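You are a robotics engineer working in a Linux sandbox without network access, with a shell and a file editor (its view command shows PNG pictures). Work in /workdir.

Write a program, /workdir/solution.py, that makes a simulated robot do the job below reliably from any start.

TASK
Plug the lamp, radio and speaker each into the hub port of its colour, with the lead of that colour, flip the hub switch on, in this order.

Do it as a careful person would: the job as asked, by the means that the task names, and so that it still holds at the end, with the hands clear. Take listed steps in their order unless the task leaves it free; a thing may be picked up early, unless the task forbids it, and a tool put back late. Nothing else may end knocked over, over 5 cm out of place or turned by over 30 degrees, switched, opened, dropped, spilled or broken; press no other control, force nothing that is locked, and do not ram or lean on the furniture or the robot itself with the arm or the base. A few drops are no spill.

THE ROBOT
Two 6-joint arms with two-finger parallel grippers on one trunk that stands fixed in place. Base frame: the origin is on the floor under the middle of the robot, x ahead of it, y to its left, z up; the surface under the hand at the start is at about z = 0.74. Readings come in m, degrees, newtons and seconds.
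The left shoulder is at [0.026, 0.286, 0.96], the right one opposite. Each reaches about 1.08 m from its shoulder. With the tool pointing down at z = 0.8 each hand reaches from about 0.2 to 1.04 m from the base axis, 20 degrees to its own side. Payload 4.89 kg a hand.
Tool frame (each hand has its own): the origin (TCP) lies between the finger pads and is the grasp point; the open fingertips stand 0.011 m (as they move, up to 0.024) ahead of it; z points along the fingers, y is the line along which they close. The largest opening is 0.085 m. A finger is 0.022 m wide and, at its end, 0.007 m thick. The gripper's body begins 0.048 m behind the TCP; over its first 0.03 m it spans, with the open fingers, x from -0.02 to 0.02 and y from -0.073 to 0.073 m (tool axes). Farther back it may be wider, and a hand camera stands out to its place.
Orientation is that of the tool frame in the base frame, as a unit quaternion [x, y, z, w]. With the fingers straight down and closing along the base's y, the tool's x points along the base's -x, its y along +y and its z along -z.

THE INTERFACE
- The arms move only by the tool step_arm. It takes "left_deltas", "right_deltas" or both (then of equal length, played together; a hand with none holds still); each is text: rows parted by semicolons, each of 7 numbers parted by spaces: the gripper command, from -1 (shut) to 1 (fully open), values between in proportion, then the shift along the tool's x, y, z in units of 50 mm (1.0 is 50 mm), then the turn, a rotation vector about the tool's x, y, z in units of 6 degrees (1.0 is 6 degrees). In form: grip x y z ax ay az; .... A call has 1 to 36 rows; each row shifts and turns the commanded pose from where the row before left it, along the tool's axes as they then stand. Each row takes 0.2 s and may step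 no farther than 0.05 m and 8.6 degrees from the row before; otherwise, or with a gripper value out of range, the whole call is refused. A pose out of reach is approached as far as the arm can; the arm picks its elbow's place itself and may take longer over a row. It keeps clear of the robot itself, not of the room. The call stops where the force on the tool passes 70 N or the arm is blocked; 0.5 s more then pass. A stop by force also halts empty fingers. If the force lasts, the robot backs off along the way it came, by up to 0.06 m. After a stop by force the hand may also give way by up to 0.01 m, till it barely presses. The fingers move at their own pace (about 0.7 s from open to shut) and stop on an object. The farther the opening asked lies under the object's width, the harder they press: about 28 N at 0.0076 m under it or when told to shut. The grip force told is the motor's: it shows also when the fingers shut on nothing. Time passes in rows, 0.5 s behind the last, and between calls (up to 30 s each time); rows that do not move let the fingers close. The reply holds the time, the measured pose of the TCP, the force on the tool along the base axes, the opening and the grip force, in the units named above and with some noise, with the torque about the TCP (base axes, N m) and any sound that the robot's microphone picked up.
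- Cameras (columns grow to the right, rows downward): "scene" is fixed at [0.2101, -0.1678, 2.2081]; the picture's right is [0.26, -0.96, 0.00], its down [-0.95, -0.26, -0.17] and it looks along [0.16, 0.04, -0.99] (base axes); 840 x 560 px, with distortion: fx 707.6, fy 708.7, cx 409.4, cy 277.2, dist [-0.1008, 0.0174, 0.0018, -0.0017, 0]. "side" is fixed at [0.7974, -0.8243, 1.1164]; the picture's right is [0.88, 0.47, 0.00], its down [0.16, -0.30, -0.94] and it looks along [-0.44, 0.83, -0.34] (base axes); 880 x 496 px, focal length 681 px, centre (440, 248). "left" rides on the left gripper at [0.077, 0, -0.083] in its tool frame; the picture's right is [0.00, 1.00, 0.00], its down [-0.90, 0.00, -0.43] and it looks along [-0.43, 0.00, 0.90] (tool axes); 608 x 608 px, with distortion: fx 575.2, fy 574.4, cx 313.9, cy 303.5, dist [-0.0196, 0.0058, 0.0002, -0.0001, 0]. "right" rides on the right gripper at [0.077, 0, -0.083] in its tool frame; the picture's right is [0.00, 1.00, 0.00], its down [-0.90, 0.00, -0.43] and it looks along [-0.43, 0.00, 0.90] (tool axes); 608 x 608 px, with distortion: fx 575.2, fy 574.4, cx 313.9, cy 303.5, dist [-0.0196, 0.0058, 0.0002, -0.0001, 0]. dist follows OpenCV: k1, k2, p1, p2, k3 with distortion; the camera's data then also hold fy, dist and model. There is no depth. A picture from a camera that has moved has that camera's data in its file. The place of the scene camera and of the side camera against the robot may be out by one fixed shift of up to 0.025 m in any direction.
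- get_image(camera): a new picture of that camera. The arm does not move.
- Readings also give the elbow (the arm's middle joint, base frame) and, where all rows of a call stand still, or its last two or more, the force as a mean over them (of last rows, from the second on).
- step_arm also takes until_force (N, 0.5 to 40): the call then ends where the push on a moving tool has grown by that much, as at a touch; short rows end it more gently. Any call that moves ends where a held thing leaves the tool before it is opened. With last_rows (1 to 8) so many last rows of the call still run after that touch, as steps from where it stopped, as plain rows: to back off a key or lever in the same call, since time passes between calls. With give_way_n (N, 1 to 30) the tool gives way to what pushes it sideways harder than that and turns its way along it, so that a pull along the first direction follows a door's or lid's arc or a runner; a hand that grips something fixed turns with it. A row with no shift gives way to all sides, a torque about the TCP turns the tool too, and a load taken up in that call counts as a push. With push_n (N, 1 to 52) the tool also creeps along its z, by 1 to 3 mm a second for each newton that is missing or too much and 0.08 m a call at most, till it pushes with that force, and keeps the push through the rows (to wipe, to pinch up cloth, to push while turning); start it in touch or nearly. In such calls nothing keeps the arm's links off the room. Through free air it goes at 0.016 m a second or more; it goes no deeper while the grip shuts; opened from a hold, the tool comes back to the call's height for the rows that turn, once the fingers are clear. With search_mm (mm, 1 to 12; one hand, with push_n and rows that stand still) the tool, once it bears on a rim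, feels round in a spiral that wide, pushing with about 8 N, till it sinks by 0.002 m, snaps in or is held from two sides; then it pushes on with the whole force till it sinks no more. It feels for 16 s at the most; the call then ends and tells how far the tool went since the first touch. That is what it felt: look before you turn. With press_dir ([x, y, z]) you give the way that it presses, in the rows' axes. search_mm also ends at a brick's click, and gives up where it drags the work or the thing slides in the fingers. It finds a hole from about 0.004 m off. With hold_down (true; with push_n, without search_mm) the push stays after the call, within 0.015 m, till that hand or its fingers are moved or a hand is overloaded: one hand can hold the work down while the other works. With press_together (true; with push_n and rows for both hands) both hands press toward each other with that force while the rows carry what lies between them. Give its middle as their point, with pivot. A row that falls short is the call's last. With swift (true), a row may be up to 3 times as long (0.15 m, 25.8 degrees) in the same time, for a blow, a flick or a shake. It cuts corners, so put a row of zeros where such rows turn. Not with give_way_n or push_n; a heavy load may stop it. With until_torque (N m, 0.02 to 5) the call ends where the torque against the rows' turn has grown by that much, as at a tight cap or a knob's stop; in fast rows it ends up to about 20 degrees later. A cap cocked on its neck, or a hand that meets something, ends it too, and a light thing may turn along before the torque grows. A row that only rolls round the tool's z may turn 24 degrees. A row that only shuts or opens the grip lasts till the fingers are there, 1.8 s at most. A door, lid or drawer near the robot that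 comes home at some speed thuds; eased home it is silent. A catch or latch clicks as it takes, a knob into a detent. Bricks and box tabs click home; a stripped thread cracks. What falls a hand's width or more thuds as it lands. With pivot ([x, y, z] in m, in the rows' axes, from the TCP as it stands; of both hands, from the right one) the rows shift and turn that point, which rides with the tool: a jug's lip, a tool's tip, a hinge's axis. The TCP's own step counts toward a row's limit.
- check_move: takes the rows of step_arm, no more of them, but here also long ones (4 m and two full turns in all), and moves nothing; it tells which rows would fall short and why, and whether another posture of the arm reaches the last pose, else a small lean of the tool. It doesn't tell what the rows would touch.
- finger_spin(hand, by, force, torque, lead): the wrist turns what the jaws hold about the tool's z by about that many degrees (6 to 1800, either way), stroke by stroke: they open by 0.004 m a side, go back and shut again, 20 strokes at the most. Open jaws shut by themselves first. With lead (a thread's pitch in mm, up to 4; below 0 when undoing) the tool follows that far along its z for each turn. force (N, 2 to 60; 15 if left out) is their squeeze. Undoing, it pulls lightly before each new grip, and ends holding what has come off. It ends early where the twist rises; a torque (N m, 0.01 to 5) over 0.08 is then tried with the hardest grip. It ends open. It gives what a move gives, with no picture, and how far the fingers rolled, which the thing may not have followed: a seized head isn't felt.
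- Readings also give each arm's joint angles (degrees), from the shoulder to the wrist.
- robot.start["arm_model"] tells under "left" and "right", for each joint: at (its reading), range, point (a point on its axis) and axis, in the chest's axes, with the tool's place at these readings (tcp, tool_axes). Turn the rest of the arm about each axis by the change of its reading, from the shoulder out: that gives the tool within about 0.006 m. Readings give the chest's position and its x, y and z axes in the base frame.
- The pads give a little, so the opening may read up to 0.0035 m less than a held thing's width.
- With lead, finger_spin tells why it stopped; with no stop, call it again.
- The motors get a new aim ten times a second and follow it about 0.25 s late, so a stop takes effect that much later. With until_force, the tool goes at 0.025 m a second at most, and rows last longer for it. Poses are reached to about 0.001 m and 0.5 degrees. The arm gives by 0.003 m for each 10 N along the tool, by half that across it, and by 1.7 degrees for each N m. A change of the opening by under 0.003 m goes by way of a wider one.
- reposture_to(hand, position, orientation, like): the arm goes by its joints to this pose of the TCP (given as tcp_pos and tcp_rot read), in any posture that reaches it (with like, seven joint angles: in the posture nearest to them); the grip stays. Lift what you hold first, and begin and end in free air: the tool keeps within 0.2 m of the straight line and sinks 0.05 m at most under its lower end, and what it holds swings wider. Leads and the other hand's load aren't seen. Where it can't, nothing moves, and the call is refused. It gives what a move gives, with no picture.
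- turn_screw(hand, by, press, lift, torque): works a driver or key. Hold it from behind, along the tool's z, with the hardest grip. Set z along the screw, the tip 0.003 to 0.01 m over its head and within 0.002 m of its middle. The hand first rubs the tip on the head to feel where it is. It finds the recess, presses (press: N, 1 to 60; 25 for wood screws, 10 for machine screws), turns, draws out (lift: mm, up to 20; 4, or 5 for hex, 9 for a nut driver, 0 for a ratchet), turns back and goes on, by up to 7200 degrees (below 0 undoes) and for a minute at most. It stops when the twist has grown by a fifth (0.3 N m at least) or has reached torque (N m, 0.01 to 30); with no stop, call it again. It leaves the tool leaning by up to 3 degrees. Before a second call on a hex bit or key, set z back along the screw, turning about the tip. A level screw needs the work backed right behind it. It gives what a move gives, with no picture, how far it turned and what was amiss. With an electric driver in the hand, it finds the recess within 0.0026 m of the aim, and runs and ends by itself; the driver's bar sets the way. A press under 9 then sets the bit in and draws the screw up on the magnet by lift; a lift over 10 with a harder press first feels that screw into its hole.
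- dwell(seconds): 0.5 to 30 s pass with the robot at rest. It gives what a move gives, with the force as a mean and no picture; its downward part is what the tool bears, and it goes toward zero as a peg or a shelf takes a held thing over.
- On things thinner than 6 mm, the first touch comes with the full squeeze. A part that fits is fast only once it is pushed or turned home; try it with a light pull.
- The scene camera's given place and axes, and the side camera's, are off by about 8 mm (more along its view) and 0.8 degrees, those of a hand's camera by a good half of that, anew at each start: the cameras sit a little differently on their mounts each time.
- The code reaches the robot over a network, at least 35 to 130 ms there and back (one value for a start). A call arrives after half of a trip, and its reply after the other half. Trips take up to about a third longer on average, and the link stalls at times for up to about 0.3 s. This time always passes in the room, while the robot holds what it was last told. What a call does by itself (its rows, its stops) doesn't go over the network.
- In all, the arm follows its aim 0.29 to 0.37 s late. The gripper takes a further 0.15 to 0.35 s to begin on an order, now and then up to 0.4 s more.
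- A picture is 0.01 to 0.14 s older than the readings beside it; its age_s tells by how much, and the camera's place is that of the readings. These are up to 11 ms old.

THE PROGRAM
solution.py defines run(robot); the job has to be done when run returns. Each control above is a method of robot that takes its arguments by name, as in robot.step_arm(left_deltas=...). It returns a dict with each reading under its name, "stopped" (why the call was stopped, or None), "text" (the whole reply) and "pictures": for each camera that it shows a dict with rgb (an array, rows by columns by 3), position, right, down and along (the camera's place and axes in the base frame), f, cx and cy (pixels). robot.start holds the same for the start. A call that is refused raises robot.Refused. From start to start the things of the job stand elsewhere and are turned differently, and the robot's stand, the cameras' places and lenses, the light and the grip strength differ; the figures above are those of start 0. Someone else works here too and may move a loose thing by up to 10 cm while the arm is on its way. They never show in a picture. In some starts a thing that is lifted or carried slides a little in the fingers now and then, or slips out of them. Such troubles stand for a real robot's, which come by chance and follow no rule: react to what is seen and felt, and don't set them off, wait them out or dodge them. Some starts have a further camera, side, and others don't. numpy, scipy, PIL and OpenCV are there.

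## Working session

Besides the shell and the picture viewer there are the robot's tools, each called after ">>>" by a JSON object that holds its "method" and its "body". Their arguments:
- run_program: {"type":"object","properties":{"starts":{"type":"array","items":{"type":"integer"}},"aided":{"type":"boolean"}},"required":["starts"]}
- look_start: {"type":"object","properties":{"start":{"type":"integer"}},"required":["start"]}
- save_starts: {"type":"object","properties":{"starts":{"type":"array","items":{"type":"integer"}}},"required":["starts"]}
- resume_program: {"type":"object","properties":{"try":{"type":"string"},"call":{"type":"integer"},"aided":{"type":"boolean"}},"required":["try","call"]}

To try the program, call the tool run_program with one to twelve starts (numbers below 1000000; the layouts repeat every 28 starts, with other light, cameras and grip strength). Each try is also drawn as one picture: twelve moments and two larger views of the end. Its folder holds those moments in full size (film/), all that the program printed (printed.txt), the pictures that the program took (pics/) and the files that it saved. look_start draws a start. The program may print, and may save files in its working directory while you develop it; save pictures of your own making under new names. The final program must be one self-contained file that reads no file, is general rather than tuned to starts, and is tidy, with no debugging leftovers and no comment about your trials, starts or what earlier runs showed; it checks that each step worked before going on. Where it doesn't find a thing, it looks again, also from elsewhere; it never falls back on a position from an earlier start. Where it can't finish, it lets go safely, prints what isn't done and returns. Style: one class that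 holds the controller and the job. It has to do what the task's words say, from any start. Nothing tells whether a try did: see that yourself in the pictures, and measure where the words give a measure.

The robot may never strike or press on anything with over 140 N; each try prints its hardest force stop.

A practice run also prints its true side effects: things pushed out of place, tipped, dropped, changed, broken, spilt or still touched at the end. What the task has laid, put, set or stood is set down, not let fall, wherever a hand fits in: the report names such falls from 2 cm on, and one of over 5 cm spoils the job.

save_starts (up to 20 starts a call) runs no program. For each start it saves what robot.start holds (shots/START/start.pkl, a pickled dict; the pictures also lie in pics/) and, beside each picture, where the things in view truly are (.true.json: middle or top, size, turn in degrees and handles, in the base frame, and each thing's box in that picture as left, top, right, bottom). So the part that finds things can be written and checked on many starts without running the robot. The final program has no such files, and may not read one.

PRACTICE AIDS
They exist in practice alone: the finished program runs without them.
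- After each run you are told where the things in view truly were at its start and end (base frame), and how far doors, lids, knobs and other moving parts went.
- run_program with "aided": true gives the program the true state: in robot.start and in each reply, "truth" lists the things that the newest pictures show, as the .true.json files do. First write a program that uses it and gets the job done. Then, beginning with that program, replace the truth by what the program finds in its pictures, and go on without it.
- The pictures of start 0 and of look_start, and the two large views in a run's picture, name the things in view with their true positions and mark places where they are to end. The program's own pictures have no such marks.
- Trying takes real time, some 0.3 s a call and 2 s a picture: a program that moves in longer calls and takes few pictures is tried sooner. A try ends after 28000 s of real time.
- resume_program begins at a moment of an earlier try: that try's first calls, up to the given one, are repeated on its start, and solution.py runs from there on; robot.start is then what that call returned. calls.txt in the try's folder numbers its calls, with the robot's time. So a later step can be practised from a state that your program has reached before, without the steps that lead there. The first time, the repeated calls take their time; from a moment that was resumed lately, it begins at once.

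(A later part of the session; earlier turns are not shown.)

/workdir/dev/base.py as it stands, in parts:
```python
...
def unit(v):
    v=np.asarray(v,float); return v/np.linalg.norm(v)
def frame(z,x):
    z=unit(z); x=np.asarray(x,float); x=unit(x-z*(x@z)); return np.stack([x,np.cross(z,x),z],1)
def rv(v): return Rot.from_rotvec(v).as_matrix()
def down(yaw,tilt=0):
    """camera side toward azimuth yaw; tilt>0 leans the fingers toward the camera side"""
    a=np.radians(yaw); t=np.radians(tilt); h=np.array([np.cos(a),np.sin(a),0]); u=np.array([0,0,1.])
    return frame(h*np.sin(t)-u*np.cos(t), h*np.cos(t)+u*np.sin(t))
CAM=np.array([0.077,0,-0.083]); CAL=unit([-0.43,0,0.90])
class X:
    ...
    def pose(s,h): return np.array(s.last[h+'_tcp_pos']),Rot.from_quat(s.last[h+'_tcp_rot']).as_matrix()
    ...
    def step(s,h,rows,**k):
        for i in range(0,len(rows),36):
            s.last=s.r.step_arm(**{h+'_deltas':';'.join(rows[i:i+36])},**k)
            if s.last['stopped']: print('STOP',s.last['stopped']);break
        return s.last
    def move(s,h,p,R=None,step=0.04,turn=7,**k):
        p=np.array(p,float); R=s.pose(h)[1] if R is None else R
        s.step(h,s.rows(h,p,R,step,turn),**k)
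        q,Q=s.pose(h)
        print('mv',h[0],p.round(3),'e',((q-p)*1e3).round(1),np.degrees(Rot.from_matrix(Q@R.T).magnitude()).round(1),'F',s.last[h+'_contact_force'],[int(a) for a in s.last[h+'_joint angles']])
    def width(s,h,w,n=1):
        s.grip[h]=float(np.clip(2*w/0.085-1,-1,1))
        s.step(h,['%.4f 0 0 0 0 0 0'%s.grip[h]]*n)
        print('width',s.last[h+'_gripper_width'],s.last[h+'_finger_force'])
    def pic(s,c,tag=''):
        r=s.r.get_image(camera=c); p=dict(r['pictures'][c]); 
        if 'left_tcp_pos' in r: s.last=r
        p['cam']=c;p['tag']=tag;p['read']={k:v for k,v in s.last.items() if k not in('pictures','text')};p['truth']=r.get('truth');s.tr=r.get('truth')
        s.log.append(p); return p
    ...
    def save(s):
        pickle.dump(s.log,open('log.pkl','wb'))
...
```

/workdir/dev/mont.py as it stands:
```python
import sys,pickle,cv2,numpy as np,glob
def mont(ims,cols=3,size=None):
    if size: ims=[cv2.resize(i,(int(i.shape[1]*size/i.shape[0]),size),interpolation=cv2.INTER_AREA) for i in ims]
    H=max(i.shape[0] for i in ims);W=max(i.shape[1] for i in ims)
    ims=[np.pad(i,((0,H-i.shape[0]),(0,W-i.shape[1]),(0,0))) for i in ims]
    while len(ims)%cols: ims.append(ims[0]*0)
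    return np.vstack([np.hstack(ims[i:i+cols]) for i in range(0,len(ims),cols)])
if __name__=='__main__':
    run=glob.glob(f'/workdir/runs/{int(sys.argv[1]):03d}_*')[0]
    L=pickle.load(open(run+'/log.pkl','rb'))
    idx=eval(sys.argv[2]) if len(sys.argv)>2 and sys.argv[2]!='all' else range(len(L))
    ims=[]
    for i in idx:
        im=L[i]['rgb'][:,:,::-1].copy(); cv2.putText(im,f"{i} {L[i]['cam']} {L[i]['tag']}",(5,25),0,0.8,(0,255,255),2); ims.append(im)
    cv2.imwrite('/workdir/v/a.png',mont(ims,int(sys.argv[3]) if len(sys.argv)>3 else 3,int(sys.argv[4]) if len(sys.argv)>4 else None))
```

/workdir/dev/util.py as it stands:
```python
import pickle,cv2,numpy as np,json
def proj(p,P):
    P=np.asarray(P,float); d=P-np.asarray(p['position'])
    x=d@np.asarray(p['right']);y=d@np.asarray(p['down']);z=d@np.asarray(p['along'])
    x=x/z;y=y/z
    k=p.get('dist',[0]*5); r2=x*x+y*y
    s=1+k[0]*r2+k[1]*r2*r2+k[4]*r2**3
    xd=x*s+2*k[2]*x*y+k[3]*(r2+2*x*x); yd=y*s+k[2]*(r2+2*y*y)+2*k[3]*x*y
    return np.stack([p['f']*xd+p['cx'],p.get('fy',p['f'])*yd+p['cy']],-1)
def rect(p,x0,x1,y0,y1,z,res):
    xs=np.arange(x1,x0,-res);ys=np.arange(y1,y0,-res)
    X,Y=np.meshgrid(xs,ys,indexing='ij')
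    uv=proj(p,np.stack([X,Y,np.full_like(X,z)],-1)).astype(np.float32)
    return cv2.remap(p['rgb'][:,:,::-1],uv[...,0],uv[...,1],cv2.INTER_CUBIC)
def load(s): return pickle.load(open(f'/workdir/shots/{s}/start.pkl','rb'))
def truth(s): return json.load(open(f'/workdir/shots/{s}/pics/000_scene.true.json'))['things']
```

View /workdir/v/b.png

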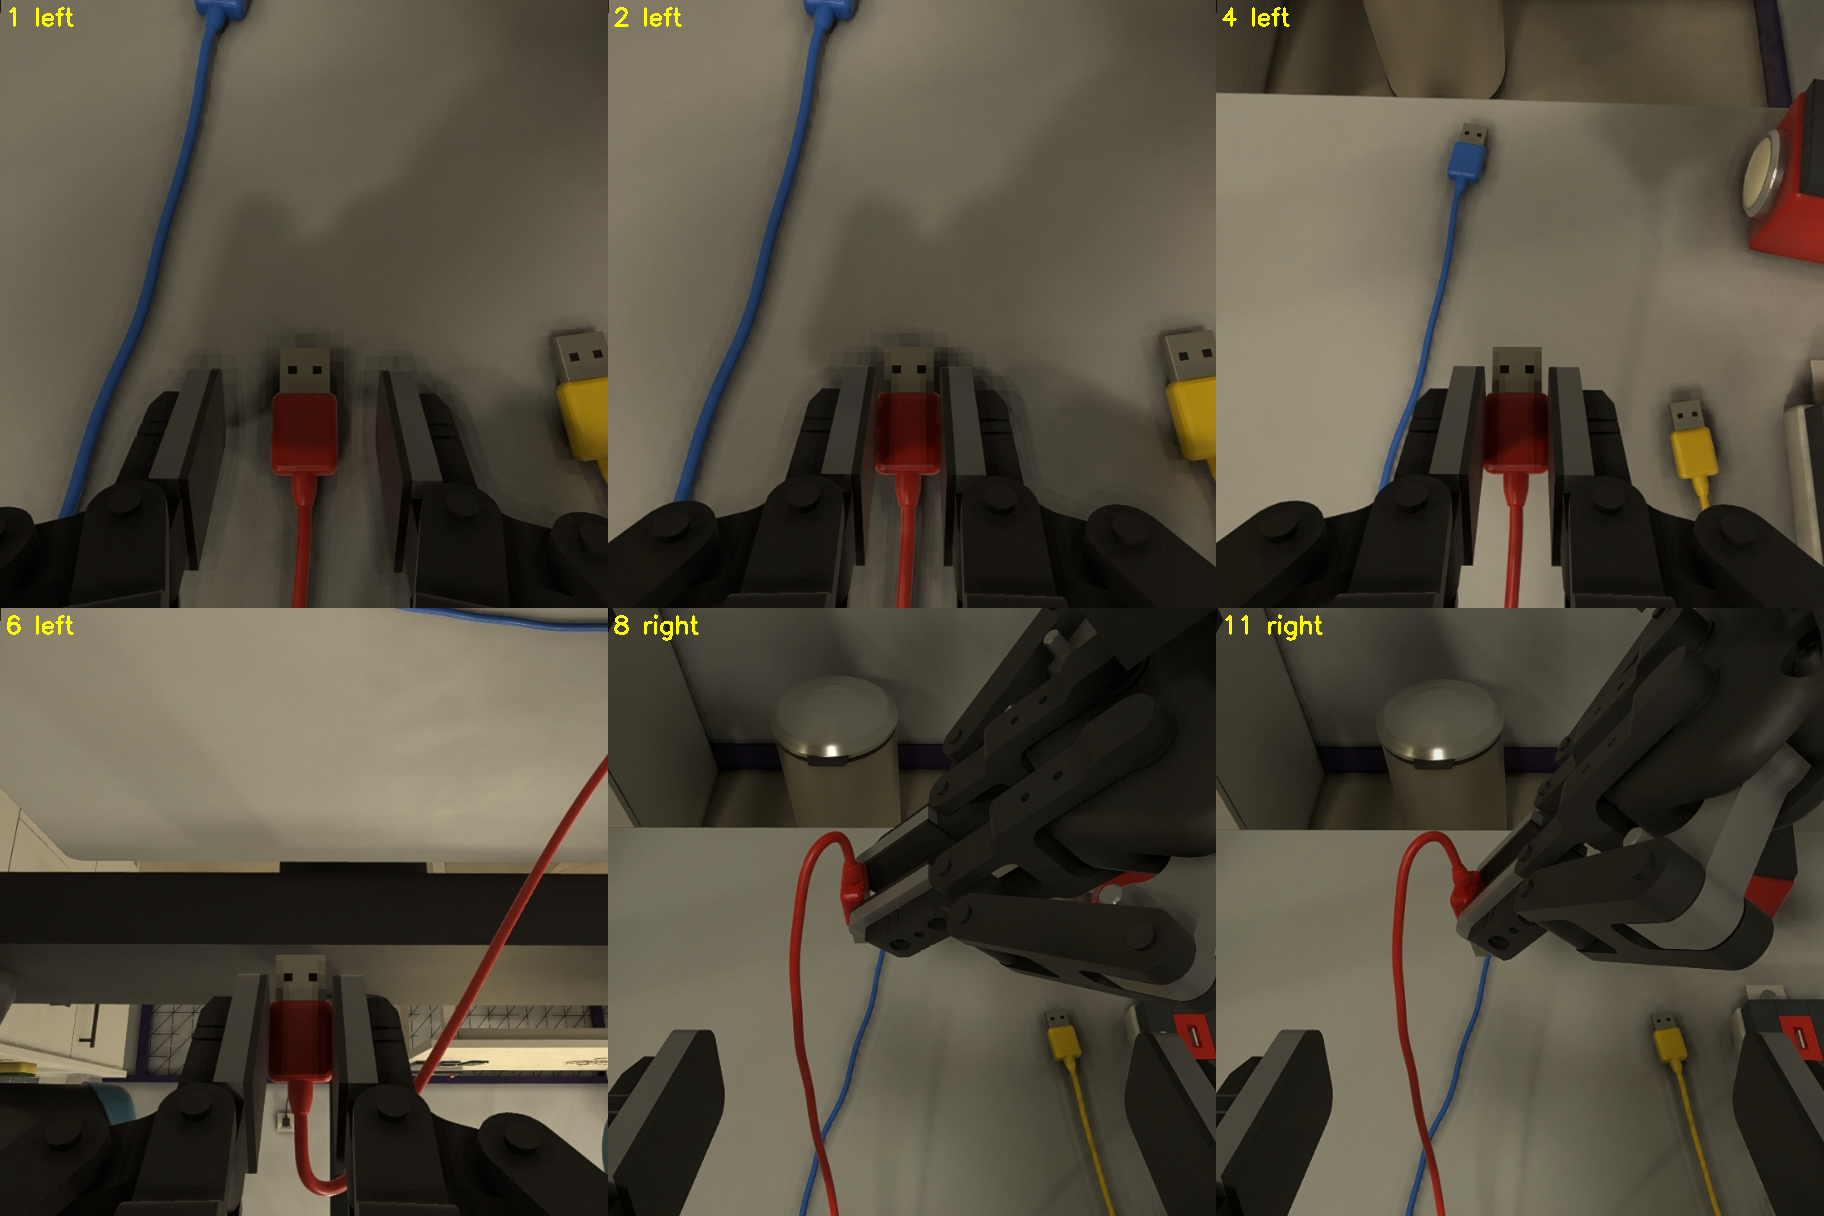

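View /workdir/v/a.png

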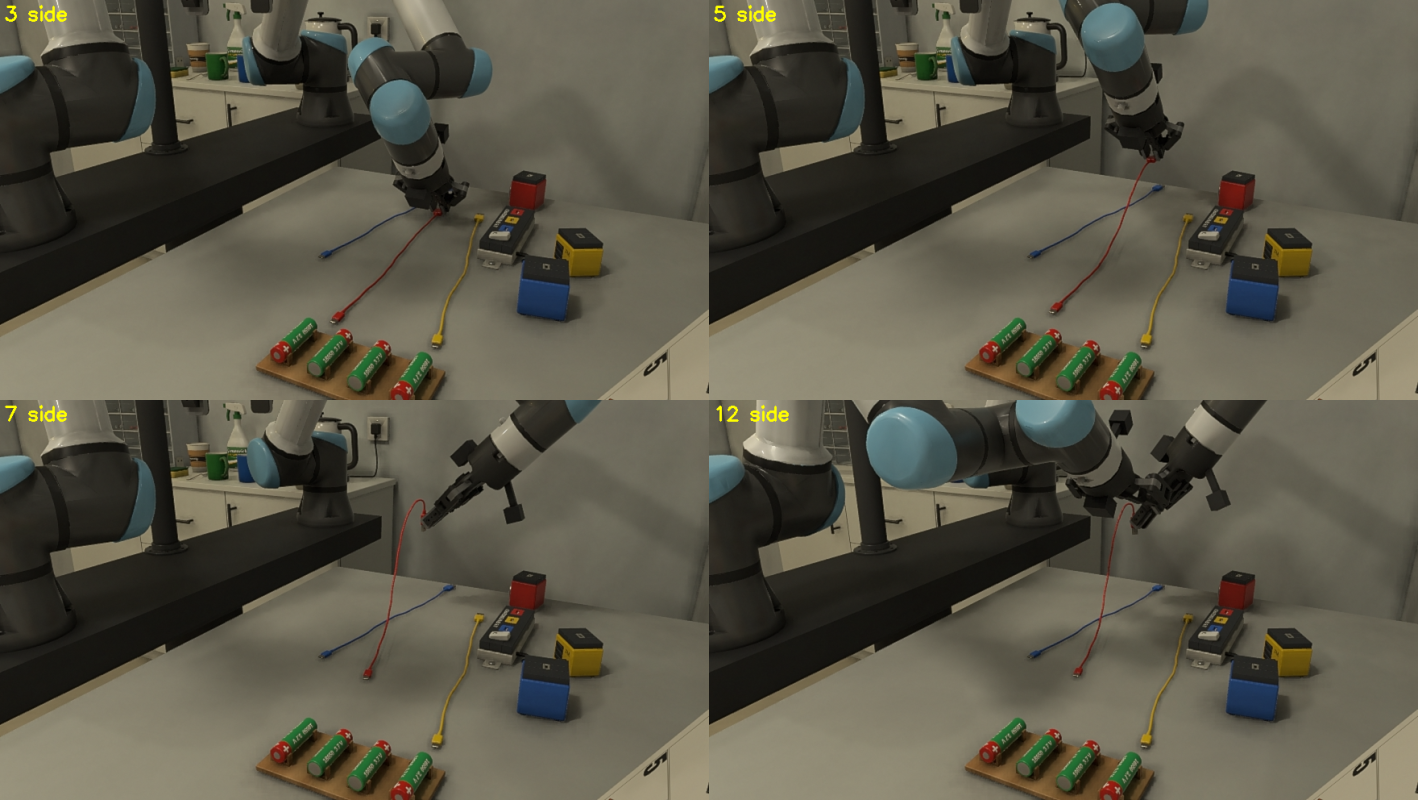

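```bash
cd /workdir; cat > dev/kin.py <<'E'
class Arm:
    """Kinematics of one six-joint arm, from the model that the robot tells."""
    def __init__(self, model, chest, axes):
        keep = [i for i, a in enumerate(model["axis"]) if np.linalg.norm(a) > 0.5]
        axes = np.array(axes, float)
        self.keep = keep
        self.at = np.radians(np.array(model["at"])[keep])
        self.range = np.radians(np.array(model["range"])[keep])
        self.point = np.array(model["point"])[keep] @ axes + chest
        self.axis = np.array([unit(a) for a in np.array(model["axis"])[keep] @ axes])
        self.tcp = np.array(model["tcp"]) @ axes + chest
        tool = np.array(model["tool_axes"]) @ axes
        self.tool = frame(tool[2], tool[0])
        p, a = self.point, self.axis
        self.wrist = p[5] + a[5] * ((p[4] - p[5]) @ a[5])
        self.hand = (self.tcp - self.wrist) @ self.tool[:, 2]

    def chain(self, q):
        R, t, pts = np.eye(3), np.zeros(3), []
        for p, a, d in zip(self.point, self.axis, q - self.at):
            pts.append(R @ p + t)
            Q = turn(a, d)
            R, t = R @ Q, R @ (p - Q @ p) + t
        return R @ self.tcp + t, R @ self.tool, np.array(pts)

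    def solve(self, pos, rot, margin=np.radians(3)):
        p, a = self.point, self.axis
        w = pos - rot[:, 2] * self.hand
        r, r0 = (w - p[0])[:2], (self.wrist - p[0])[:2]
        side = r0 @ a[1][:2]
        if np.linalg.norm(r) < abs(side) + 0.05:
            return None
        heading = lambda v: np.arctan2(v[1], v[0]) - np.arcsin(side / np.linalg.norm(v))
        d1 = (heading(r) - heading(r0)) * np.sign(a[0][2])
        back = turn(a[0], -d1)
        w, rot, n = back @ (w - p[0]) + p[0], back @ rot, a[1]
        across = np.cross(n, rot[:, 2])
        if np.linalg.norm(across) < 0.15:
            return None
        a5 = unit(across) * np.sign(np.cross(n, self.tool[:, 2]) @ a[4])
        flat = lambda v: v - n * (v @ n)
        goal = flat(w - a5 * ((self.wrist - p[3]) @ a[4]) - p[1])
        upper, fore = flat(p[2] - p[1]), flat(p[3] - p[2])
        l1, l2 = np.linalg.norm(upper), np.linalg.norm(fore)
        c = (goal @ goal - l1 * l1 - l2 * l2) / (2 * l1 * l2)
        if abs(c) >= 1:
            return None
        bend = angle(upper, fore, n)
        e3 = np.sign(bend) * np.arccos(c) - bend
        e2 = angle(upper + turn(n, e3) @ fore, goal, n)
        e234 = angle(a[4], a5, n)
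        rot = turn(n, -e234) @ rot
        d5 = angle(self.tool[:, 2], rot[:, 2], a[4])
        d6 = angle(self.tool[:, 0], turn(a[4], -d5) @ rot[:, 0], a[5])
        q = self.at + [d1, e2, e3 * np.sign(a[2] @ n), (e234 - e2 - e3) * np.sign(a[3] @ n), d5, d6]
        middle = self.range.mean(1)
        q = middle + (q - middle + np.pi) % (2 * np.pi) - np.pi
        if np.any(q < self.range[:, 0] + margin) or np.any(q > self.range[:, 1] - margin):
            return None
        return q

def turn(axis, a):
    x, y, z = axis
    K = np.array([[0, -z, y], [z, 0, -x], [-y, x, 0]])
    return np.eye(3) + np.sin(a) * K + (1 - np.cos(a)) * K @ K

def angle(u, v, n):
    return np.arctan2(np.cross(u, v) @ n, u @ v - (u @ n) * (v @ n))
E
cat >> dev/base.py <<'E'
    def arm(s,h):
        st=pickle.loads(pickle.dumps(s.r.start.get('arm_model')))
        return Arm(st[h],np.array(s.r.start['chest position']),s.r.start['chest axes'])
    def jmove(s,h,p,R,settle=2):
        A=s.arm(h); p0,R0=s.pose(h); q0=A.solve(p0,R0,-0.1); q1=A.solve(np.array(p,float),R)
        assert q1 is not None,'unreachable'
        for n in range(1,200):
            P=[A.chain(q0+(q1-q0)*i/n)[:2] for i in range(n+1)]
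            P[0]=(p0,R0);P[-1]=(np.array(p,float),R)
            rows=[np.r_[a[1].T@(b[0]-a[0])/0.05,np.degrees(Rot.from_matrix(a[1].T@b[1]).as_rotvec())/6] for a,b in zip(P,P[1:])]
            if max(max(np.linalg.norm(r[:3])/0.9,np.linalg.norm(r[3:])/1.4) for r in rows)<1: break
        rows+=[np.zeros(6)]*settle
        s.step(h,[' '.join('%.5f'%v for v in [s.grip[h],*r]) for r in rows])
        q,Q=s.pose(h)
        print('jm',h[0],np.round(p,3),'e',((q-p)*1e3).round(1),np.degrees(Rot.from_matrix(Q@R.T).magnitude()).round(1),[int(a) for a in s.last[h+'_joint angles']],np.degrees(q1).round())
E
cat > dev/t3.py <<'E'
exec(open('base.py').read());exec(open('kin.py').read())
from util import *
d=load(0)
for h in('left','right'):
    A=Arm(d['arm_model'][h],np.array(d['chest position']),d['chest axes'])
    print(np.degrees(A.solve(A.tcp,A.tool)).round(1),A.hand)
    rng=np.random.default_rng(0);e=[]
    for i in range(300):
        q=A.at+rng.uniform(-1,1,6); p,R,_=A.chain(q); s=A.solve(p,R)
        if s is not None: e.append(np.abs(s-q).max())
    print(len(e),np.percentile(e,[50,90,100]))
A=Arm(d['arm_model']['left'],np.array(d['chest position']),d['chest axes'])
print(np.degrees(A.solve(np.array([0.5955,0.02,0.8544]),down(180,-25))).round(1),[29.5, 30.7, 0.0, 106.5, 159.2, 101.9, 27.0])
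E
cd dev; python3 t3.py; cd ..
cat > dev/e3.py <<'E'
def run(robot):
    x=X(robot)
    try: go(x)
    finally: x.save()
def go(x):
    t0=time.time()
    a=np.array([0.509,0.063,0.744]); d=np.array([np.cos(np.radians(91)),np.sin(np.radians(91)),0])
    x.grip['left']=2*0.03/0.085-1
    R=down(91,0)
    tcp=a+d*(0.007+0.001+0.011); tcp[2]=0.74+0.023
    x.jmove('left',tcp+[0,0,0.02],R,0)
    for i in range(3):
        x.last=x.r.dwell(seconds=0.5); print((x.pose('left')[0]-tcp)*1e3)
    x.pic('left')
    x.move('left',tcp+[0,0,-0.005],R,step=0.003,until_force=3)
    p,_=x.pose('left'); print(p); x.move('left',p+[0,0,0.0012],R)
    x.width('left',0.0); x.pic('left'); print(time.time()-t0,x.last['time'])
    x.move('left',tcp+[0,0,0.05],R)
    # plug frame in picker: d=+x tool, body front at x=-0.012, z=0.0205
    R1=down(90,-45); H=np.array([0.5,0.02,0.88])
    front=np.array([-0.012,0,0.0205])
    x.jmove('left',H-R1@front,R1); x.pic('left'); x.pic('side')
    R2=down(90,45)
    x.grip['right']=2*0.04/0.085-1
    tcp2=H-R2@np.array([0,0,0.023+0.004])
    x.jmove('right',tcp2-R2[:,2]*0.07,R2); x.pic('right'); x.pic('side')
    print(x.r.check_move(right_deltas='%f 0 0 1.4 0 0 0'%x.grip['right'])['text'][:400])
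    x.move('right',tcp2-R2[:,2]*0.01,R2,step=0.02); x.pic('right')
    x.move('right',tcp2,R2,step=0.005);  x.pic('right');x.pic('left')
    x.width('right',0); print(x.last['left_contact_force'],x.last['right_contact_force']); x.pic('side')
    x.width('left',0.035)
    p,R=x.pose('left'); x.move('left',p-R[:,2]*0.06+R[:,0]*0.02,R); x.pic('right'); x.pic('left')
    print(time.time()-t0,x.last['time'])
    Rr=down(90,90); p=np.array([0.5,-0.02,0.95]); x.move('left',[0.5,0.25,1.0],R)
    x.jmove('right',p,Rr)
    Rl=down(270,90)
    x.jmove('left',p+[0,0.04,0]-Rl@(CAM+CAL*0.17),Rl); x.pic('left')
    Rl=frame(rv([np.radians(-25),0,0])@Rl[:,2],Rl[:,0])
    x.jmove('left',p+[0,0.04,0]-Rl@(CAM+CAL*0.17),Rl); x.pic('left')
    Rr=down(270,-70); x.jmove('right',p,Rr); x.pic('left'); x.pic('right')
    print(time.time()-t0,x.last['time'])
E
cat dev/base.py dev/kin.py dev/e3.py > solution.py
```

```text
[ 14.3   6.   96.7 102.7  90.   14.3] 0.24202682426825695
266 [2.74104670e-04 4.61491859e-04 2.20812941e+00]
[ -5.   -5.  112.1 107.1  90.   -5. ] 0.2420099587899501
237 [4.37708152e-05 7.89728977e-05 2.88983984e+00]
[ 29.6  30.7 106.9 159.6 102.1  27.2] [29.5, 30.7, 0.0, 106.5, 159.2, 101.9, 27.0]
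```

>>> {"method": "run_program", "body": {"starts": [0]}}

```text
start 0: the program crashed; ended at 28 s after 29 calls; force stops 0; side effects: ch red a is still touched; picture: runs/006_start0/film.png
truly, at the start (base frame, m): short red lead middle [0.514, -0.132, 0.742]; red lead usb-a plug middle [0.509, 0.063, 0.744], turned -179.0 degrees; red lead usb-c plug middle [0.518, -0.324, 0.743], turned 1.0 degrees; short yellow lead middle [0.61, -0.125, 0.742]; yellow lead usb-a plug middle [0.58, 0.069, 0.744], turned -171.0 degrees; yellow lead usb-c plug middle [0.64, -0.314, 0.743], turned 9.0 degrees; short blue lead middle [0.448, 0.008, 0.742]; blue lead usb-a plug middle [0.48, 0.201, 0.744], turned 171.0 degrees; blue lead usb-c plug middle [0.417, -0.181, 0.743], turned -9.0 degrees; hub switch middle [0.645, -0.06, 0.772], turned to -12.0 degrees (shut -12.0, open 12.0); green cell middle [0.513, -0.41, 0.761], turned -90.0 degrees; green cell middle [0.558, -0.41, 0.761], turned 90.0 degrees; green cell middle [0.603, -0.41, 0.761], turned 90.0 degrees; red lamp middle [0.636, 0.179, 0.77], turned -100.0 degrees; cell rest middle [0.58, -0.41, 0.75], turned -90.0 degrees; green cell middle [0.648, -0.41, 0.761], turned -90.0 degrees
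truly, at the end (base frame, m): short red lead middle [0.506, -0.133, 0.807]; red lead usb-a plug middle [0.501, 0.014, 0.885], turned 180.0 degrees; red lead usb-c plug middle [0.516, -0.303, 0.743], turned 5.0 degrees; short yellow lead middle [0.61, -0.125, 0.742]; yellow lead usb-a plug middle [0.58, 0.069, 0.744], turned -171.0 degrees; yellow lead usb-c plug middle [0.64, -0.314, 0.743], turned 9.0 degrees; short blue lead middle [0.448, 0.008, 0.742]; blue lead usb-a plug middle [0.48, 0.201, 0.744], turned 171.0 degrees; blue lead usb-c plug middle [0.417, -0.181, 0.743], turned -9.0 degrees; hub switch middle [0.645, -0.06, 0.772], turned to -12.0 degrees (shut -12.0, open 12.0); red lamp middle [0.636, 0.179, 0.77], turned -100.0 degrees; yellow radio middle [0.751, -0.051, 0.766], turned -59.0 degrees; blue speaker middle [0.729, -0.184, 0.769], turned -81.0 degrees; green cell middle [0.513, -0.41, 0.761], turned -90.0 degrees; green cell middle [0.558, -0.41, 0.761], turned 90.0 degrees; green cell middle [0.603, -0.41, 0.761], turned 90.0 degrees
truly, parts that move: hub switch turns from -12 (shut) to 12 (open) degrees: -12 at the start, -12 to -12 on the way, -12 at the end
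jm l [0.509 0.082 0.783] e [-0.7  0.3 -0.5] 0.3 [23, 28, 0, 113, 141, 89, -66] [ 23.  29. 113. 142.  90. -66.]
[-0.56840428  0.40289379 19.7       ]
[-0.56840428  0.40289379 19.7       ]
[-0.56840428  0.40289379 19.7       ]
STOP stopped in row 9 (left hand): the force on the tool changed by as much as was asked; the commanded pose now lies on the row's line, as far along as the tool got
mv l [0.509 0.082 0.758] e [0.7 0.  5.4] 0.3 F [0.1, 0.0, 0.8] [23, 31, 0, 113, 144, 90, -65]
[0.5094 0.082  0.7634]
mv l [0.509 0.082 0.765] e [ 0.1  0.1 -0.1] 0.5 F [1.5, 0.3, 0.2] [23, 30, 0, 113, 144, 89, -65]
width 0.0119 27.6
17.884366989135742 11.2
mv l [0.509 0.082 0.813] e [-0.8 -0.1  1.2] 0.3 F [-0.1, 1.2, 0.2] [23, 25, 0, 112, 137, 90, -65]
jm l [0.5   0.043 0.886] e [0.4 0.2 0.1] 0.3 [9, 19, 0, 125, 153, 45, -77] [  9.  19. 125. 154.  46. -77.]
jm r [ 0.5   -0.049  0.949] e [ 0.  -0.6  1.1] 0.1 [8, 11, 0, 122, 141, 45, 101] [  8.  11. 123. 142.  46. 102.]
every row is in reach
mv r [ 0.5   -0.006  0.906] e [ 0.2  1.2 -2. ] 0.2 F [0.1, -1.0, -0.4] [13, 19, 0, 121, 154, 46, 108]
mv r [0.5   0.001 0.899] e [-0.2 -0.9  0.3] 0.3 F [0.3, 0.9, -0.7] [14, 20, 0, 121, 156, 46, 110]
width 0.0157 27.7
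[0.9, 1.0, 0.2] [0.3, -0.4, 0.0]
width 0.0351 0.0
mv l [0.5   0.1   0.914] e [ 0.1  0.7 -1.5] 0.3 F [-0.3, -0.5, -1.4] [1, 11, 0, 127, 140, 45, -87]
67.2853171825409 25.6
mv l [0.5  0.25 1.  ] e [ 1.1 -1.   1.7] 0.3 F [0.2, 0.3, 0.1] [-17, -3, 0, 120, 101, 47, -114]
Traceback (most recent call last):
  File "solution.py", line 139, in run
    try: go(x)
         ~~^^^
  File "solution.py", line 171, in go
    x.jmove('right',p,Rr)
    ~~~~~~~^^^^^^^^^^^^^^
  File "solution.py", line 59, in jmove
    assert q1 is not None,'unreachable'
           ^^^^^^^^^^^^^^
AssertionError: unreachable
```

```bash
cd /workdir; python3 dev/mont.py 6 '[1,4,6,7,8,10]' 3 500; cp v/a.png v/b.png;  python3 dev/mont.py 6 '[5,9]' 2 400; cat runs/006_start0/calls.txt | tail -12 | paste -sd' '
```

```text
18 20.3 s step_arm 19 20.3 s get_image 20 21.4 s step_arm 21 21.5 s get_image 22 21.5 s get_image 23 23.0 s step_arm 24 23.1 s get_image 25 24.6 s step_arm 26 25.6 s step_arm 27 25.7 s get_image 28 25.8 s get_image 29 27.5 s step_arm
```

View /workdir/v/b.png

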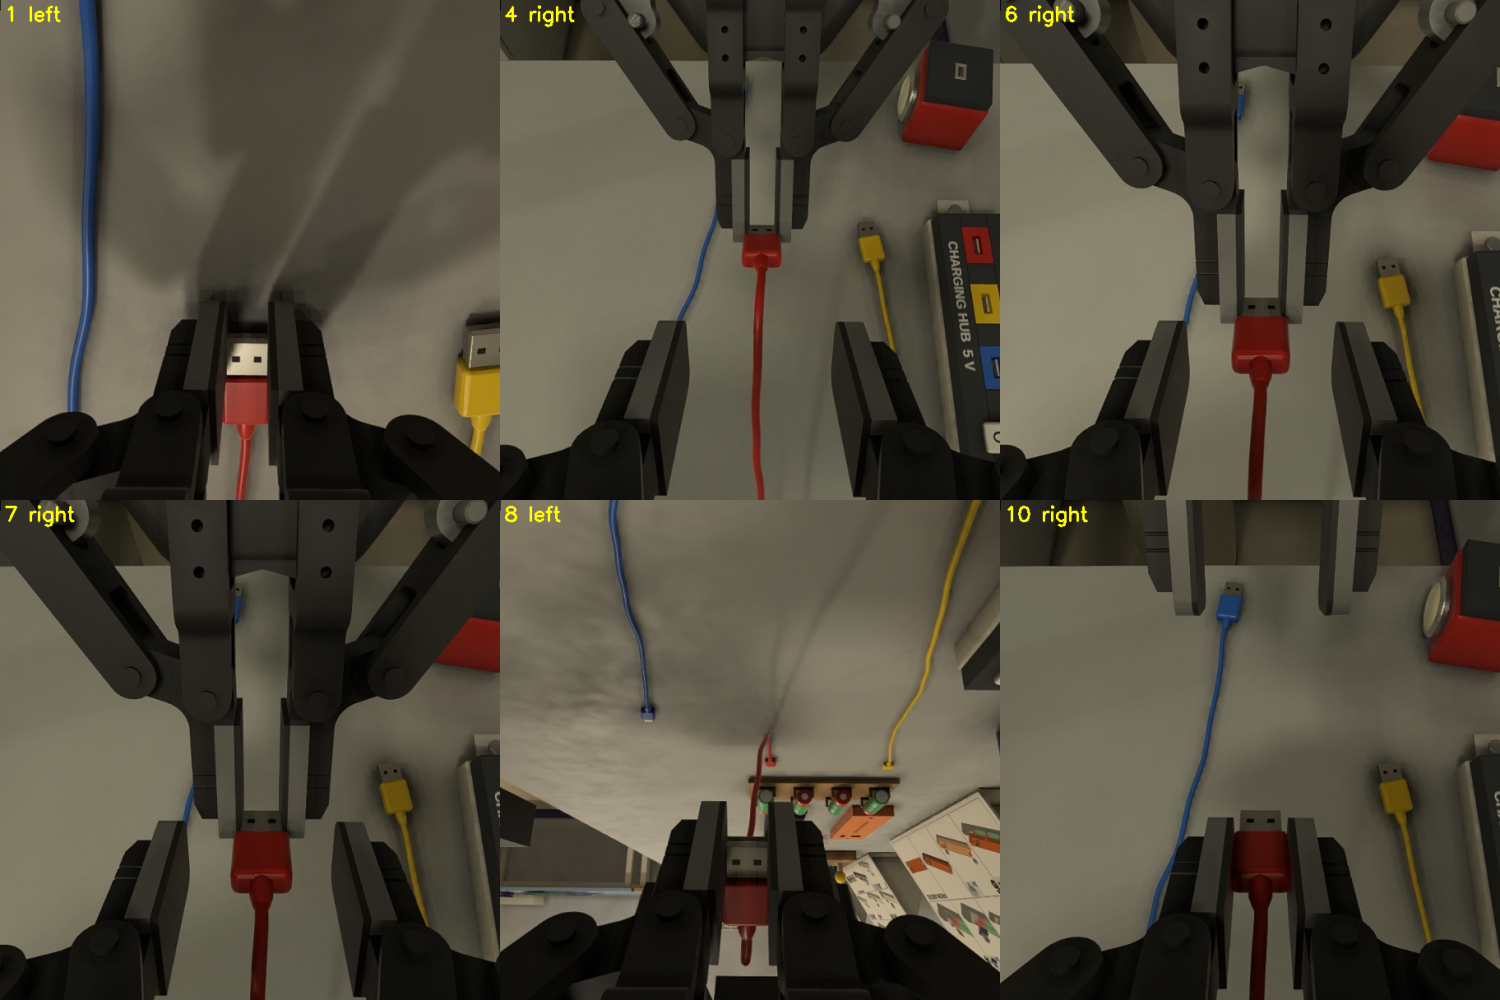

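View /workdir/v/a.png

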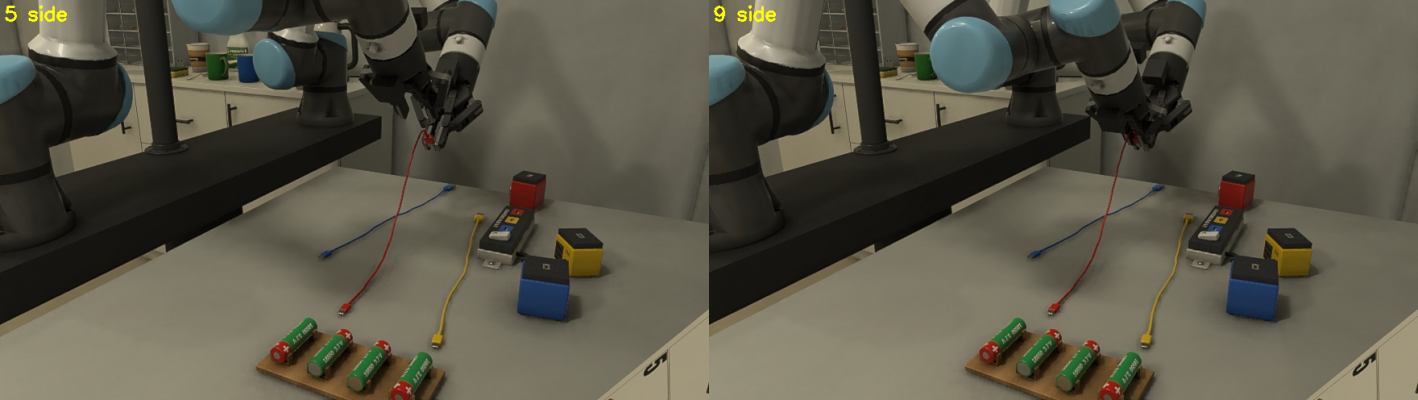

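```bash
cd /workdir; cat > dev/mk.sh <<'E'
#!/bin/bash
# usage: mk.sh start files...
s=$1; shift
python3 - $s > /tmp/model.py <<'P'
import pickle,sys
d=pickle.load(open(f'/workdir/shots/{int(sys.argv[1])%28}/start.pkl','rb'))
print('MODEL=',repr(d['arm_model']))
P
cat /tmp/model.py "$@" > /workdir/solution.py
E
chmod +x dev/mk.sh; sed -i "s/st=pickle.loads(pickle.dumps(s.r.start.get('arm_model')))/st=s.r.start.get('arm_model') or MODEL/" dev/base.py
cat > dev/e4.py <<'E'
def run(robot):
    x=X(robot)
    try: go(x)
    finally: x.save()
def go(x):
    print(list(x.r.start))
    Rr=down(60,75); p=np.array([0.5,-0.05,0.98])
    x.jmove('right',p,Rr); tip=p+Rr[:,2]*0.038
    for t in (50,75):
        Rl=down(60,-t); x.jmove('left',tip-Rl@(CAM+CAL*0.17),Rl); x.pic('left')
    Rl=down(60,-88); x.jmove('left',tip-Rl@(CAM+CAL*0.17),Rl); x.pic('left')
    x.move('left',[0.5,0.35,1.05]); x.jmove('left',[0.5,0.35,1.05],down(180))
    port=np.array([0.645,0.06,0.77])
    for az in (180,5):
        R=down(az)
        if az==5: R=down(0)
        x.jmove('right',port+[0,0,0.038+0.06],R)
        x.move('right',port+[0,0,0.038+0.005],R); x.move('right',port+[0,0,0.038+0.005],R); x.pic('right')
        Rl=down(270,50); x.jmove('left',port-Rl@(CAM+CAL*0.26),Rl); x.pic('left')
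        g=x.grip['right']
        x.last=x.r.step_arm(right_deltas=';'.join(['%f 0 0 0 0 0 0'%g]*3),push_n=20,search_mm=3)
        print(x.last['stopped'],x.last['right_tcp_pos'],x.last['right_contact_force'],x.last['text'][-400:]); x.pic('right'); x.pic('left')
        x.jmove('left',[0.5,0.35,1.05],down(180))
        p,_=x.pose('right')
        for k in range(4):
            x.move('right',p+[0,0,0.003*(k+1)],R)
        x.move('right',p+[0,0,0.06],R)
E
dev/mk.sh 0 dev/base.py dev/kin.py dev/e4.py
```

```text
(no output)
```

>>> {"method": "resume_program", "body": {"try": "006_start0", "call": 29}}

```text
start 0: the program crashed; ended at 34 s after 5 calls; force stops 0; side effects: ch red a is still touched; picture: runs/007_start0/film.png
truly, at the start (base frame, m): short red lead middle [0.514, -0.132, 0.742]; red lead usb-a plug middle [0.509, 0.063, 0.744], turned -179.0 degrees; red lead usb-c plug middle [0.518, -0.324, 0.743], turned 1.0 degrees; short yellow lead middle [0.61, -0.125, 0.742]; yellow lead usb-a plug middle [0.58, 0.069, 0.744], turned -171.0 degrees; yellow lead usb-c plug middle [0.64, -0.314, 0.743], turned 9.0 degrees; short blue lead middle [0.448, 0.008, 0.742]; blue lead usb-a plug middle [0.48, 0.201, 0.744], turned 171.0 degrees; blue lead usb-c plug middle [0.417, -0.181, 0.743], turned -9.0 degrees; hub switch middle [0.645, -0.06, 0.772], turned to -12.0 degrees (shut -12.0, open 12.0); green cell middle [0.513, -0.41, 0.761], turned -90.0 degrees; green cell middle [0.558, -0.41, 0.761], turned 90.0 degrees; green cell middle [0.603, -0.41, 0.761], turned 90.0 degrees; red lamp middle [0.636, 0.179, 0.77], turned -100.0 degrees; cell rest middle [0.58, -0.41, 0.75], turned -90.0 degrees; green cell middle [0.648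, -0.41, 0.761], turned -90.0 degrees
truly, at the end (base frame, m): short red lead middle [0.494, -0.145, 0.848]; red lead usb-a plug middle [0.509, -0.031, 0.974], turned 150.0 degrees; red lead usb-c plug middle [0.513, -0.29, 0.744], turned 10.0 degrees; short yellow lead middle [0.61, -0.125, 0.742]; yellow lead usb-a plug middle [0.58, 0.069, 0.744], turned -171.0 degrees; yellow lead usb-c plug middle [0.64, -0.314, 0.743], turned 9.0 degrees; short blue lead middle [0.448, 0.008, 0.742]; blue lead usb-a plug middle [0.48, 0.201, 0.744], turned 171.0 degrees; blue lead usb-c plug middle [0.417, -0.181, 0.743], turned -9.0 degrees; hub switch middle [0.645, -0.06, 0.772], turned to -12.0 degrees (shut -12.0, open 12.0); red lamp middle [0.636, 0.179, 0.77], turned -100.0 degrees; yellow radio middle [0.751, -0.051, 0.766], turned -59.0 degrees; blue speaker middle [0.729, -0.184, 0.769], turned -81.0 degrees; green cell middle [0.513, -0.41, 0.761], turned -90.0 degrees; green cell middle [0.558, -0.41, 0.761], turned 90.0 degrees; green cell middle [0.603, -0.41, 0.761], turned 90.0 degrees
truly, parts that move: hub switch turns from -12 (shut) to 12 (open) degrees: -12 at the start, -12 to -12 on the way, -12 at the end
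['stopped', 'text', 'time', 'left_tcp_pos', 'left_tcp_rot', 'left_contact_force', 'left_ft_torque', 'left_gripper_width', 'left_finger_force', 'left_joint angles', 'left_elbow', 'right_tcp_pos', 'right_tcp_rot', 'right_contact_force', 'right_ft_torque', 'right_gripper_width', 'right_finger_force', 'right_joint angles', 'right_elbow', "left joints allow a turn about the tool's z of", 'chest position', 'chest axes', 'pictures', 'arm_model']
jm r [ 0.5  -0.05  0.98] e [-0.4  1.7 -0.4] 0.5 [6, 28, 0, 137, 231, 38, 159] [  6.  29. 138. 232.  38. 160.]
jm l [0.544 0.026 1.018] e [-0.8 -1.1 -0.5] 0.4 [9, 21, 0, 90, 88, 44, -120] [  10.   21.   91.   89.   44. -120.]
jm l [0.552 0.04  0.992] e [-0.2  1.2 -0.8] 0.3 [3, 31, 0, 87, 60, 29, -151] [   4.   31.   87.   59.   30. -152.]
Traceback (most recent call last):
  File "solution.py", line 140, in run
    try: go(x)
         ~~^^^
  File "solution.py", line 148, in go
    Rl=down(60,-88); x.jmove('left',tip-Rl@(CAM+CAL*0.17),Rl); x.pic('left')
                     ~~~~~~~^^^^^^^^^^^^^^^^^^^^^^^^^^^^^^^^^
  File "solution.py", line 60, in jmove
    assert q1 is not None,'unreachable'
           ^^^^^^^^^^^^^^
AssertionError: unreachable
```

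```bash
cd /workdir; python3 - <<'E'
s=open('dev/e4.py').read()
s=s.replace("    print(list(x.r.start))\n","").replace("Rr=down(60,75)","Rr=down(75,75)").replace("for t in (50,75):\n        Rl=down(60,-t)","for t in (75,):\n        Rl=down(75,-t)").replace("    Rl=down(60,-88); x.jmove('left',tip-Rl@(CAM+CAL*0.17),Rl); x.pic('left')\n","")
s=s.replace("Rr=down(75,75); p=np.array([0.5,-0.05,0.98])\n    x.jmove('right',p,Rr); tip=p+Rr[:,2]*0.038\n    for t in (75,):\n        Rl=down(75,-t); x.jmove('left',tip-Rl@(CAM+CAL*0.17),Rl); x.pic('left')","""Rr=down(60,75); p=np.array([0.5,-0.05,0.98])
    x.jmove('right',p,Rr); tip=p+Rr[:,2]*0.038
    Rl=down(240,75); x.jmove('left',tip-Rl@(CAM+CAL*0.17),Rl); x.pic('left')
    Rl=down(60,-75); x.move('left',[0.6,0.2,1.05]); x.jmove('left',[0.6,0.2,1.05],Rl); x.jmove('left',tip-Rl@(CAM+CAL*0.16),Rl); x.pic('left')""")
s=s.replace("for az in (180,5):","for az in (180,):")
open('dev/e4.py','w').write(s)
E
cat dev/base.py dev/kin.py dev/e4.py > solution.py; python3 - <<'E'
import pickle,cv2
L=pickle.load(open('/workdir/runs/007_start0/log.pkl','rb'))
cv2.imwrite('/workdir/v/a.png',cv2.hconcat([cv2.resize(p['rgb'][200:400,200:400,::-1],None,fx=3,fy=3,interpolation=cv2.INTER_CUBIC) for p in L]))
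E
```

```text
(no output)
```

View /workdir/v/a.png

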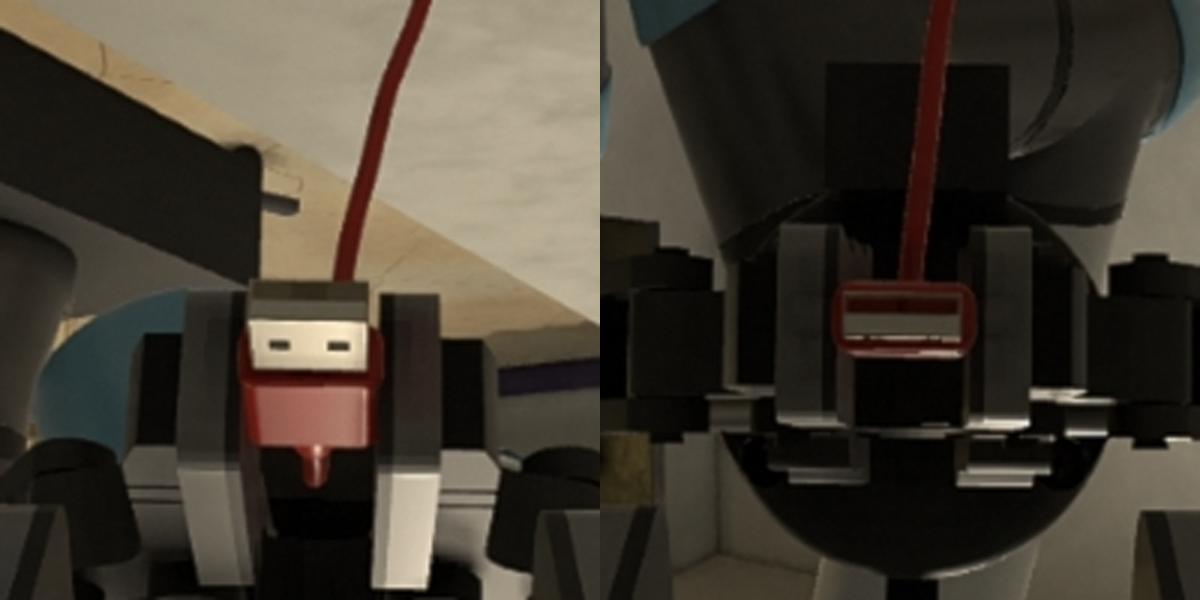

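```bash
cd /workdir; cat > dev/e4.py <<'E'
def run(robot):
    x=X(robot)
    try: go(x)
    finally: x.save()
def go(x):
    Rr=down(180); p=np.array([0.5,-0.0,0.93])
    x.jmove('right',p,Rr); tip=p+Rr[:,2]*0.03
    Rl=down(130,-45); x.jmove('left',tip-Rl@(CAM+CAL*0.19),Rl); x.pic('left')
    x.jmove('right',p,down(280)); x.pic('left')
    x.jmove('left',[0.5,0.35,1.05],down(180))
    port=np.array([0.645,0.06,0.77])
    R=down(180)
    x.jmove('right',port+[0,0,0.038+0.06],R)
    x.move('right',port+[0,0,0.038+0.005],R); x.move('right',port+[0,0,0.038+0.005],R); x.pic('right')
    Rl=down(110,-35); x.jmove('left',port+[0,0,0.01]-Rl@(CAM+CAL*0.24),Rl); x.pic('left')
    g=x.grip['right']
    x.last=x.r.step_arm(right_deltas=';'.join(['%f 0 0 0 0 0 0'%g]*3),push_n=20,search_mm=3)
    print(x.last['stopped'],x.last['right_tcp_pos'],x.last['right_contact_force'],x.last['time'],x.last['text'][-300:]); x.pic('right'); x.pic('left')
    x.width('right',0.03); p,_=x.pose('right'); x.move('right',p+[0,0,0.08],R,step=0.02); x.pic('right'); x.pic('left'); x.pic('side')
E
cat dev/base.py dev/kin.py dev/e4.py > solution.py
```

```text
(no output)
```

>>> {"method": "resume_program", "body": {"try": "006_start0", "call": 29}}

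```text
start 0: the program ran to its end; ended at 56 s after 20 calls; force stops 0; side effects: none; picture: runs/008_start0/film.png
truly, at the start (base frame, m): short red lead middle [0.514, -0.132, 0.742]; red lead usb-a plug middle [0.509, 0.063, 0.744], turned -179.0 degrees; red lead usb-c plug middle [0.518, -0.324, 0.743], turned 1.0 degrees; short yellow lead middle [0.61, -0.125, 0.742]; yellow lead usb-a plug middle [0.58, 0.069, 0.744], turned -171.0 degrees; yellow lead usb-c plug middle [0.64, -0.314, 0.743], turned 9.0 degrees; short blue lead middle [0.448, 0.008, 0.742]; blue lead usb-a plug middle [0.48, 0.201, 0.744], turned 171.0 degrees; blue lead usb-c plug middle [0.417, -0.181, 0.743], turned -9.0 degrees; hub switch middle [0.645, -0.06, 0.772], turned to -12.0 degrees (shut -12.0, open 12.0); green cell middle [0.513, -0.41, 0.761], turned -90.0 degrees; green cell middle [0.558, -0.41, 0.761], turned 90.0 degrees; green cell middle [0.603, -0.41, 0.761], turned 90.0 degrees; red lamp middle [0.636, 0.179, 0.77], turned -100.0 degrees; cell rest middle [0.58, -0.41, 0.75], turned -90.0 degrees; green cell middle [0.648, -0.41, 0.761], turned -90.0 degrees
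truly, at the end (base frame, m): short red lead middle [0.608, -0.045, 0.766]; red lead usb-a plug middle [0.645, 0.06, 0.777], turned -90.0 degrees; red lead usb-c plug middle [0.526, -0.203, 0.744], turned -16.0 degrees; short yellow lead middle [0.61, -0.125, 0.742]; yellow lead usb-a plug middle [0.58, 0.069, 0.744], turned -171.0 degrees; yellow lead usb-c plug middle [0.64, -0.314, 0.743], turned 9.0 degrees; short blue lead middle [0.448, 0.008, 0.742]; blue lead usb-a plug middle [0.48, 0.201, 0.744], turned 171.0 degrees; blue lead usb-c plug middle [0.417, -0.181, 0.743], turned -9.0 degrees; hub switch middle [0.645, -0.06, 0.772], turned to -12.0 degrees (shut -12.0, open 12.0); red lamp middle [0.636, 0.179, 0.77], turned -100.0 degrees; yellow radio middle [0.751, -0.051, 0.766], turned -59.0 degrees; blue speaker middle [0.729, -0.184, 0.769], turned -81.0 degrees
truly, parts that move: hub switch turns from -12 (shut) to 12 (open) degrees: -12 at the start, -12 to -12 on the way, -12 at the end
jm r [ 0.5  -0.    0.93] e [-0.2  0.1  1.8] 0.2 [31, 20, 0, 97, 118, 90, 31] [ 31.  20.  98. 118.  90.  31.]
jm l [0.458 0.051 0.959] e [-0.8 -0.2  1.3] 0.4 [18, 5, 0, 138, 184, 68, -23] [ 19.   6. 138. 185.  68. -23.]
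jm r [ 0.5  -0.    0.93] e [-0.9  1.4 -0.8] 0.3 [31, 20, 0, 98, 118, 90, -68] [ 31.  20.  98. 118.  90. -69.]
jm l [0.5  0.35 1.05] e [-1.6  0.6 -2.3] 0.4 [-8, -7, 0, 111, 103, 90, -8] [ -8.  -8. 111. 103.  90.  -8.]
jm r [0.645 0.06  0.868] e [ 0.  -0.2  0.7] 0.3 [29, 42, 0, 72, 114, 90, 29] [ 29.  43.  72. 114.  90.  29.]
mv r [0.645 0.06  0.813] e [ 0.5 -0.1 -1. ] 0.3 F [-0.9, -0.3, -0.4] [29, 46, 0, 74, 120, 90, 28]
mv r [0.645 0.06  0.813] e [ 0.3 -0.2  0.6] 0.4 F [-1.1, 0.2, 0.0] [29, 46, 0, 74, 120, 90, 29]
jm l [0.611 0.152 0.874] e [-0.8 -0.7  0.1] 0.1 [0, 22, 0, 118, 155, 57, -65] [  0.  22. 119. 155.  57. -66.]
stopped in row 3 (right hand): it sank and bears again, or is held from two sides; the commanded pose is now the measured one [0.6449, 0.0602, 0.7974] [0.1, 0.0, 1.4] 53.2  since the first touch: [-0.0004, 0.0002, -0.0063]
chest position: [0.0001, 0.0001, 0.9599]
chest axes: [[1.0, 0.0, 0.0001], [0.0, 1.0, 0.0], [-0.0001, 0.0, 1.0]]
heard: snap
stopped in row 3 (right hand): it sank and bears again, or is held from two sides; the commanded pose is now the measured one
width 0.0305 0.1
mv r [0.645 0.06  0.877] e [ 1.5 -0.7 -1.8] 0.4 F [0.2, -0.2, -0.3] [29, 42, 0, 71, 113, 89, 28]
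```

```bash
cd /workdir; python3 - <<'E'
import pickle,cv2,numpy as np
L=pickle.load(open('/workdir/runs/008_start0/log.pkl','rb'))
c=lambda i,y,x,s: cv2.resize(L[i]['rgb'][y-s:y+s,x-s:x+s,::-1],(400,400),interpolation=cv2.INTER_CUBIC)
cv2.imwrite('/workdir/v/a.png',np.vstack([np.hstack([c(0,304,314,80),c(1,304,314,80),c(2,400,314,120),c(3,304,314,100)]),np.hstack([c(5,304,314,100),c(6,304,304,304),c(7,304,304,304),c(8,300,560,190)])]))
E
```

```text
(no output)
```

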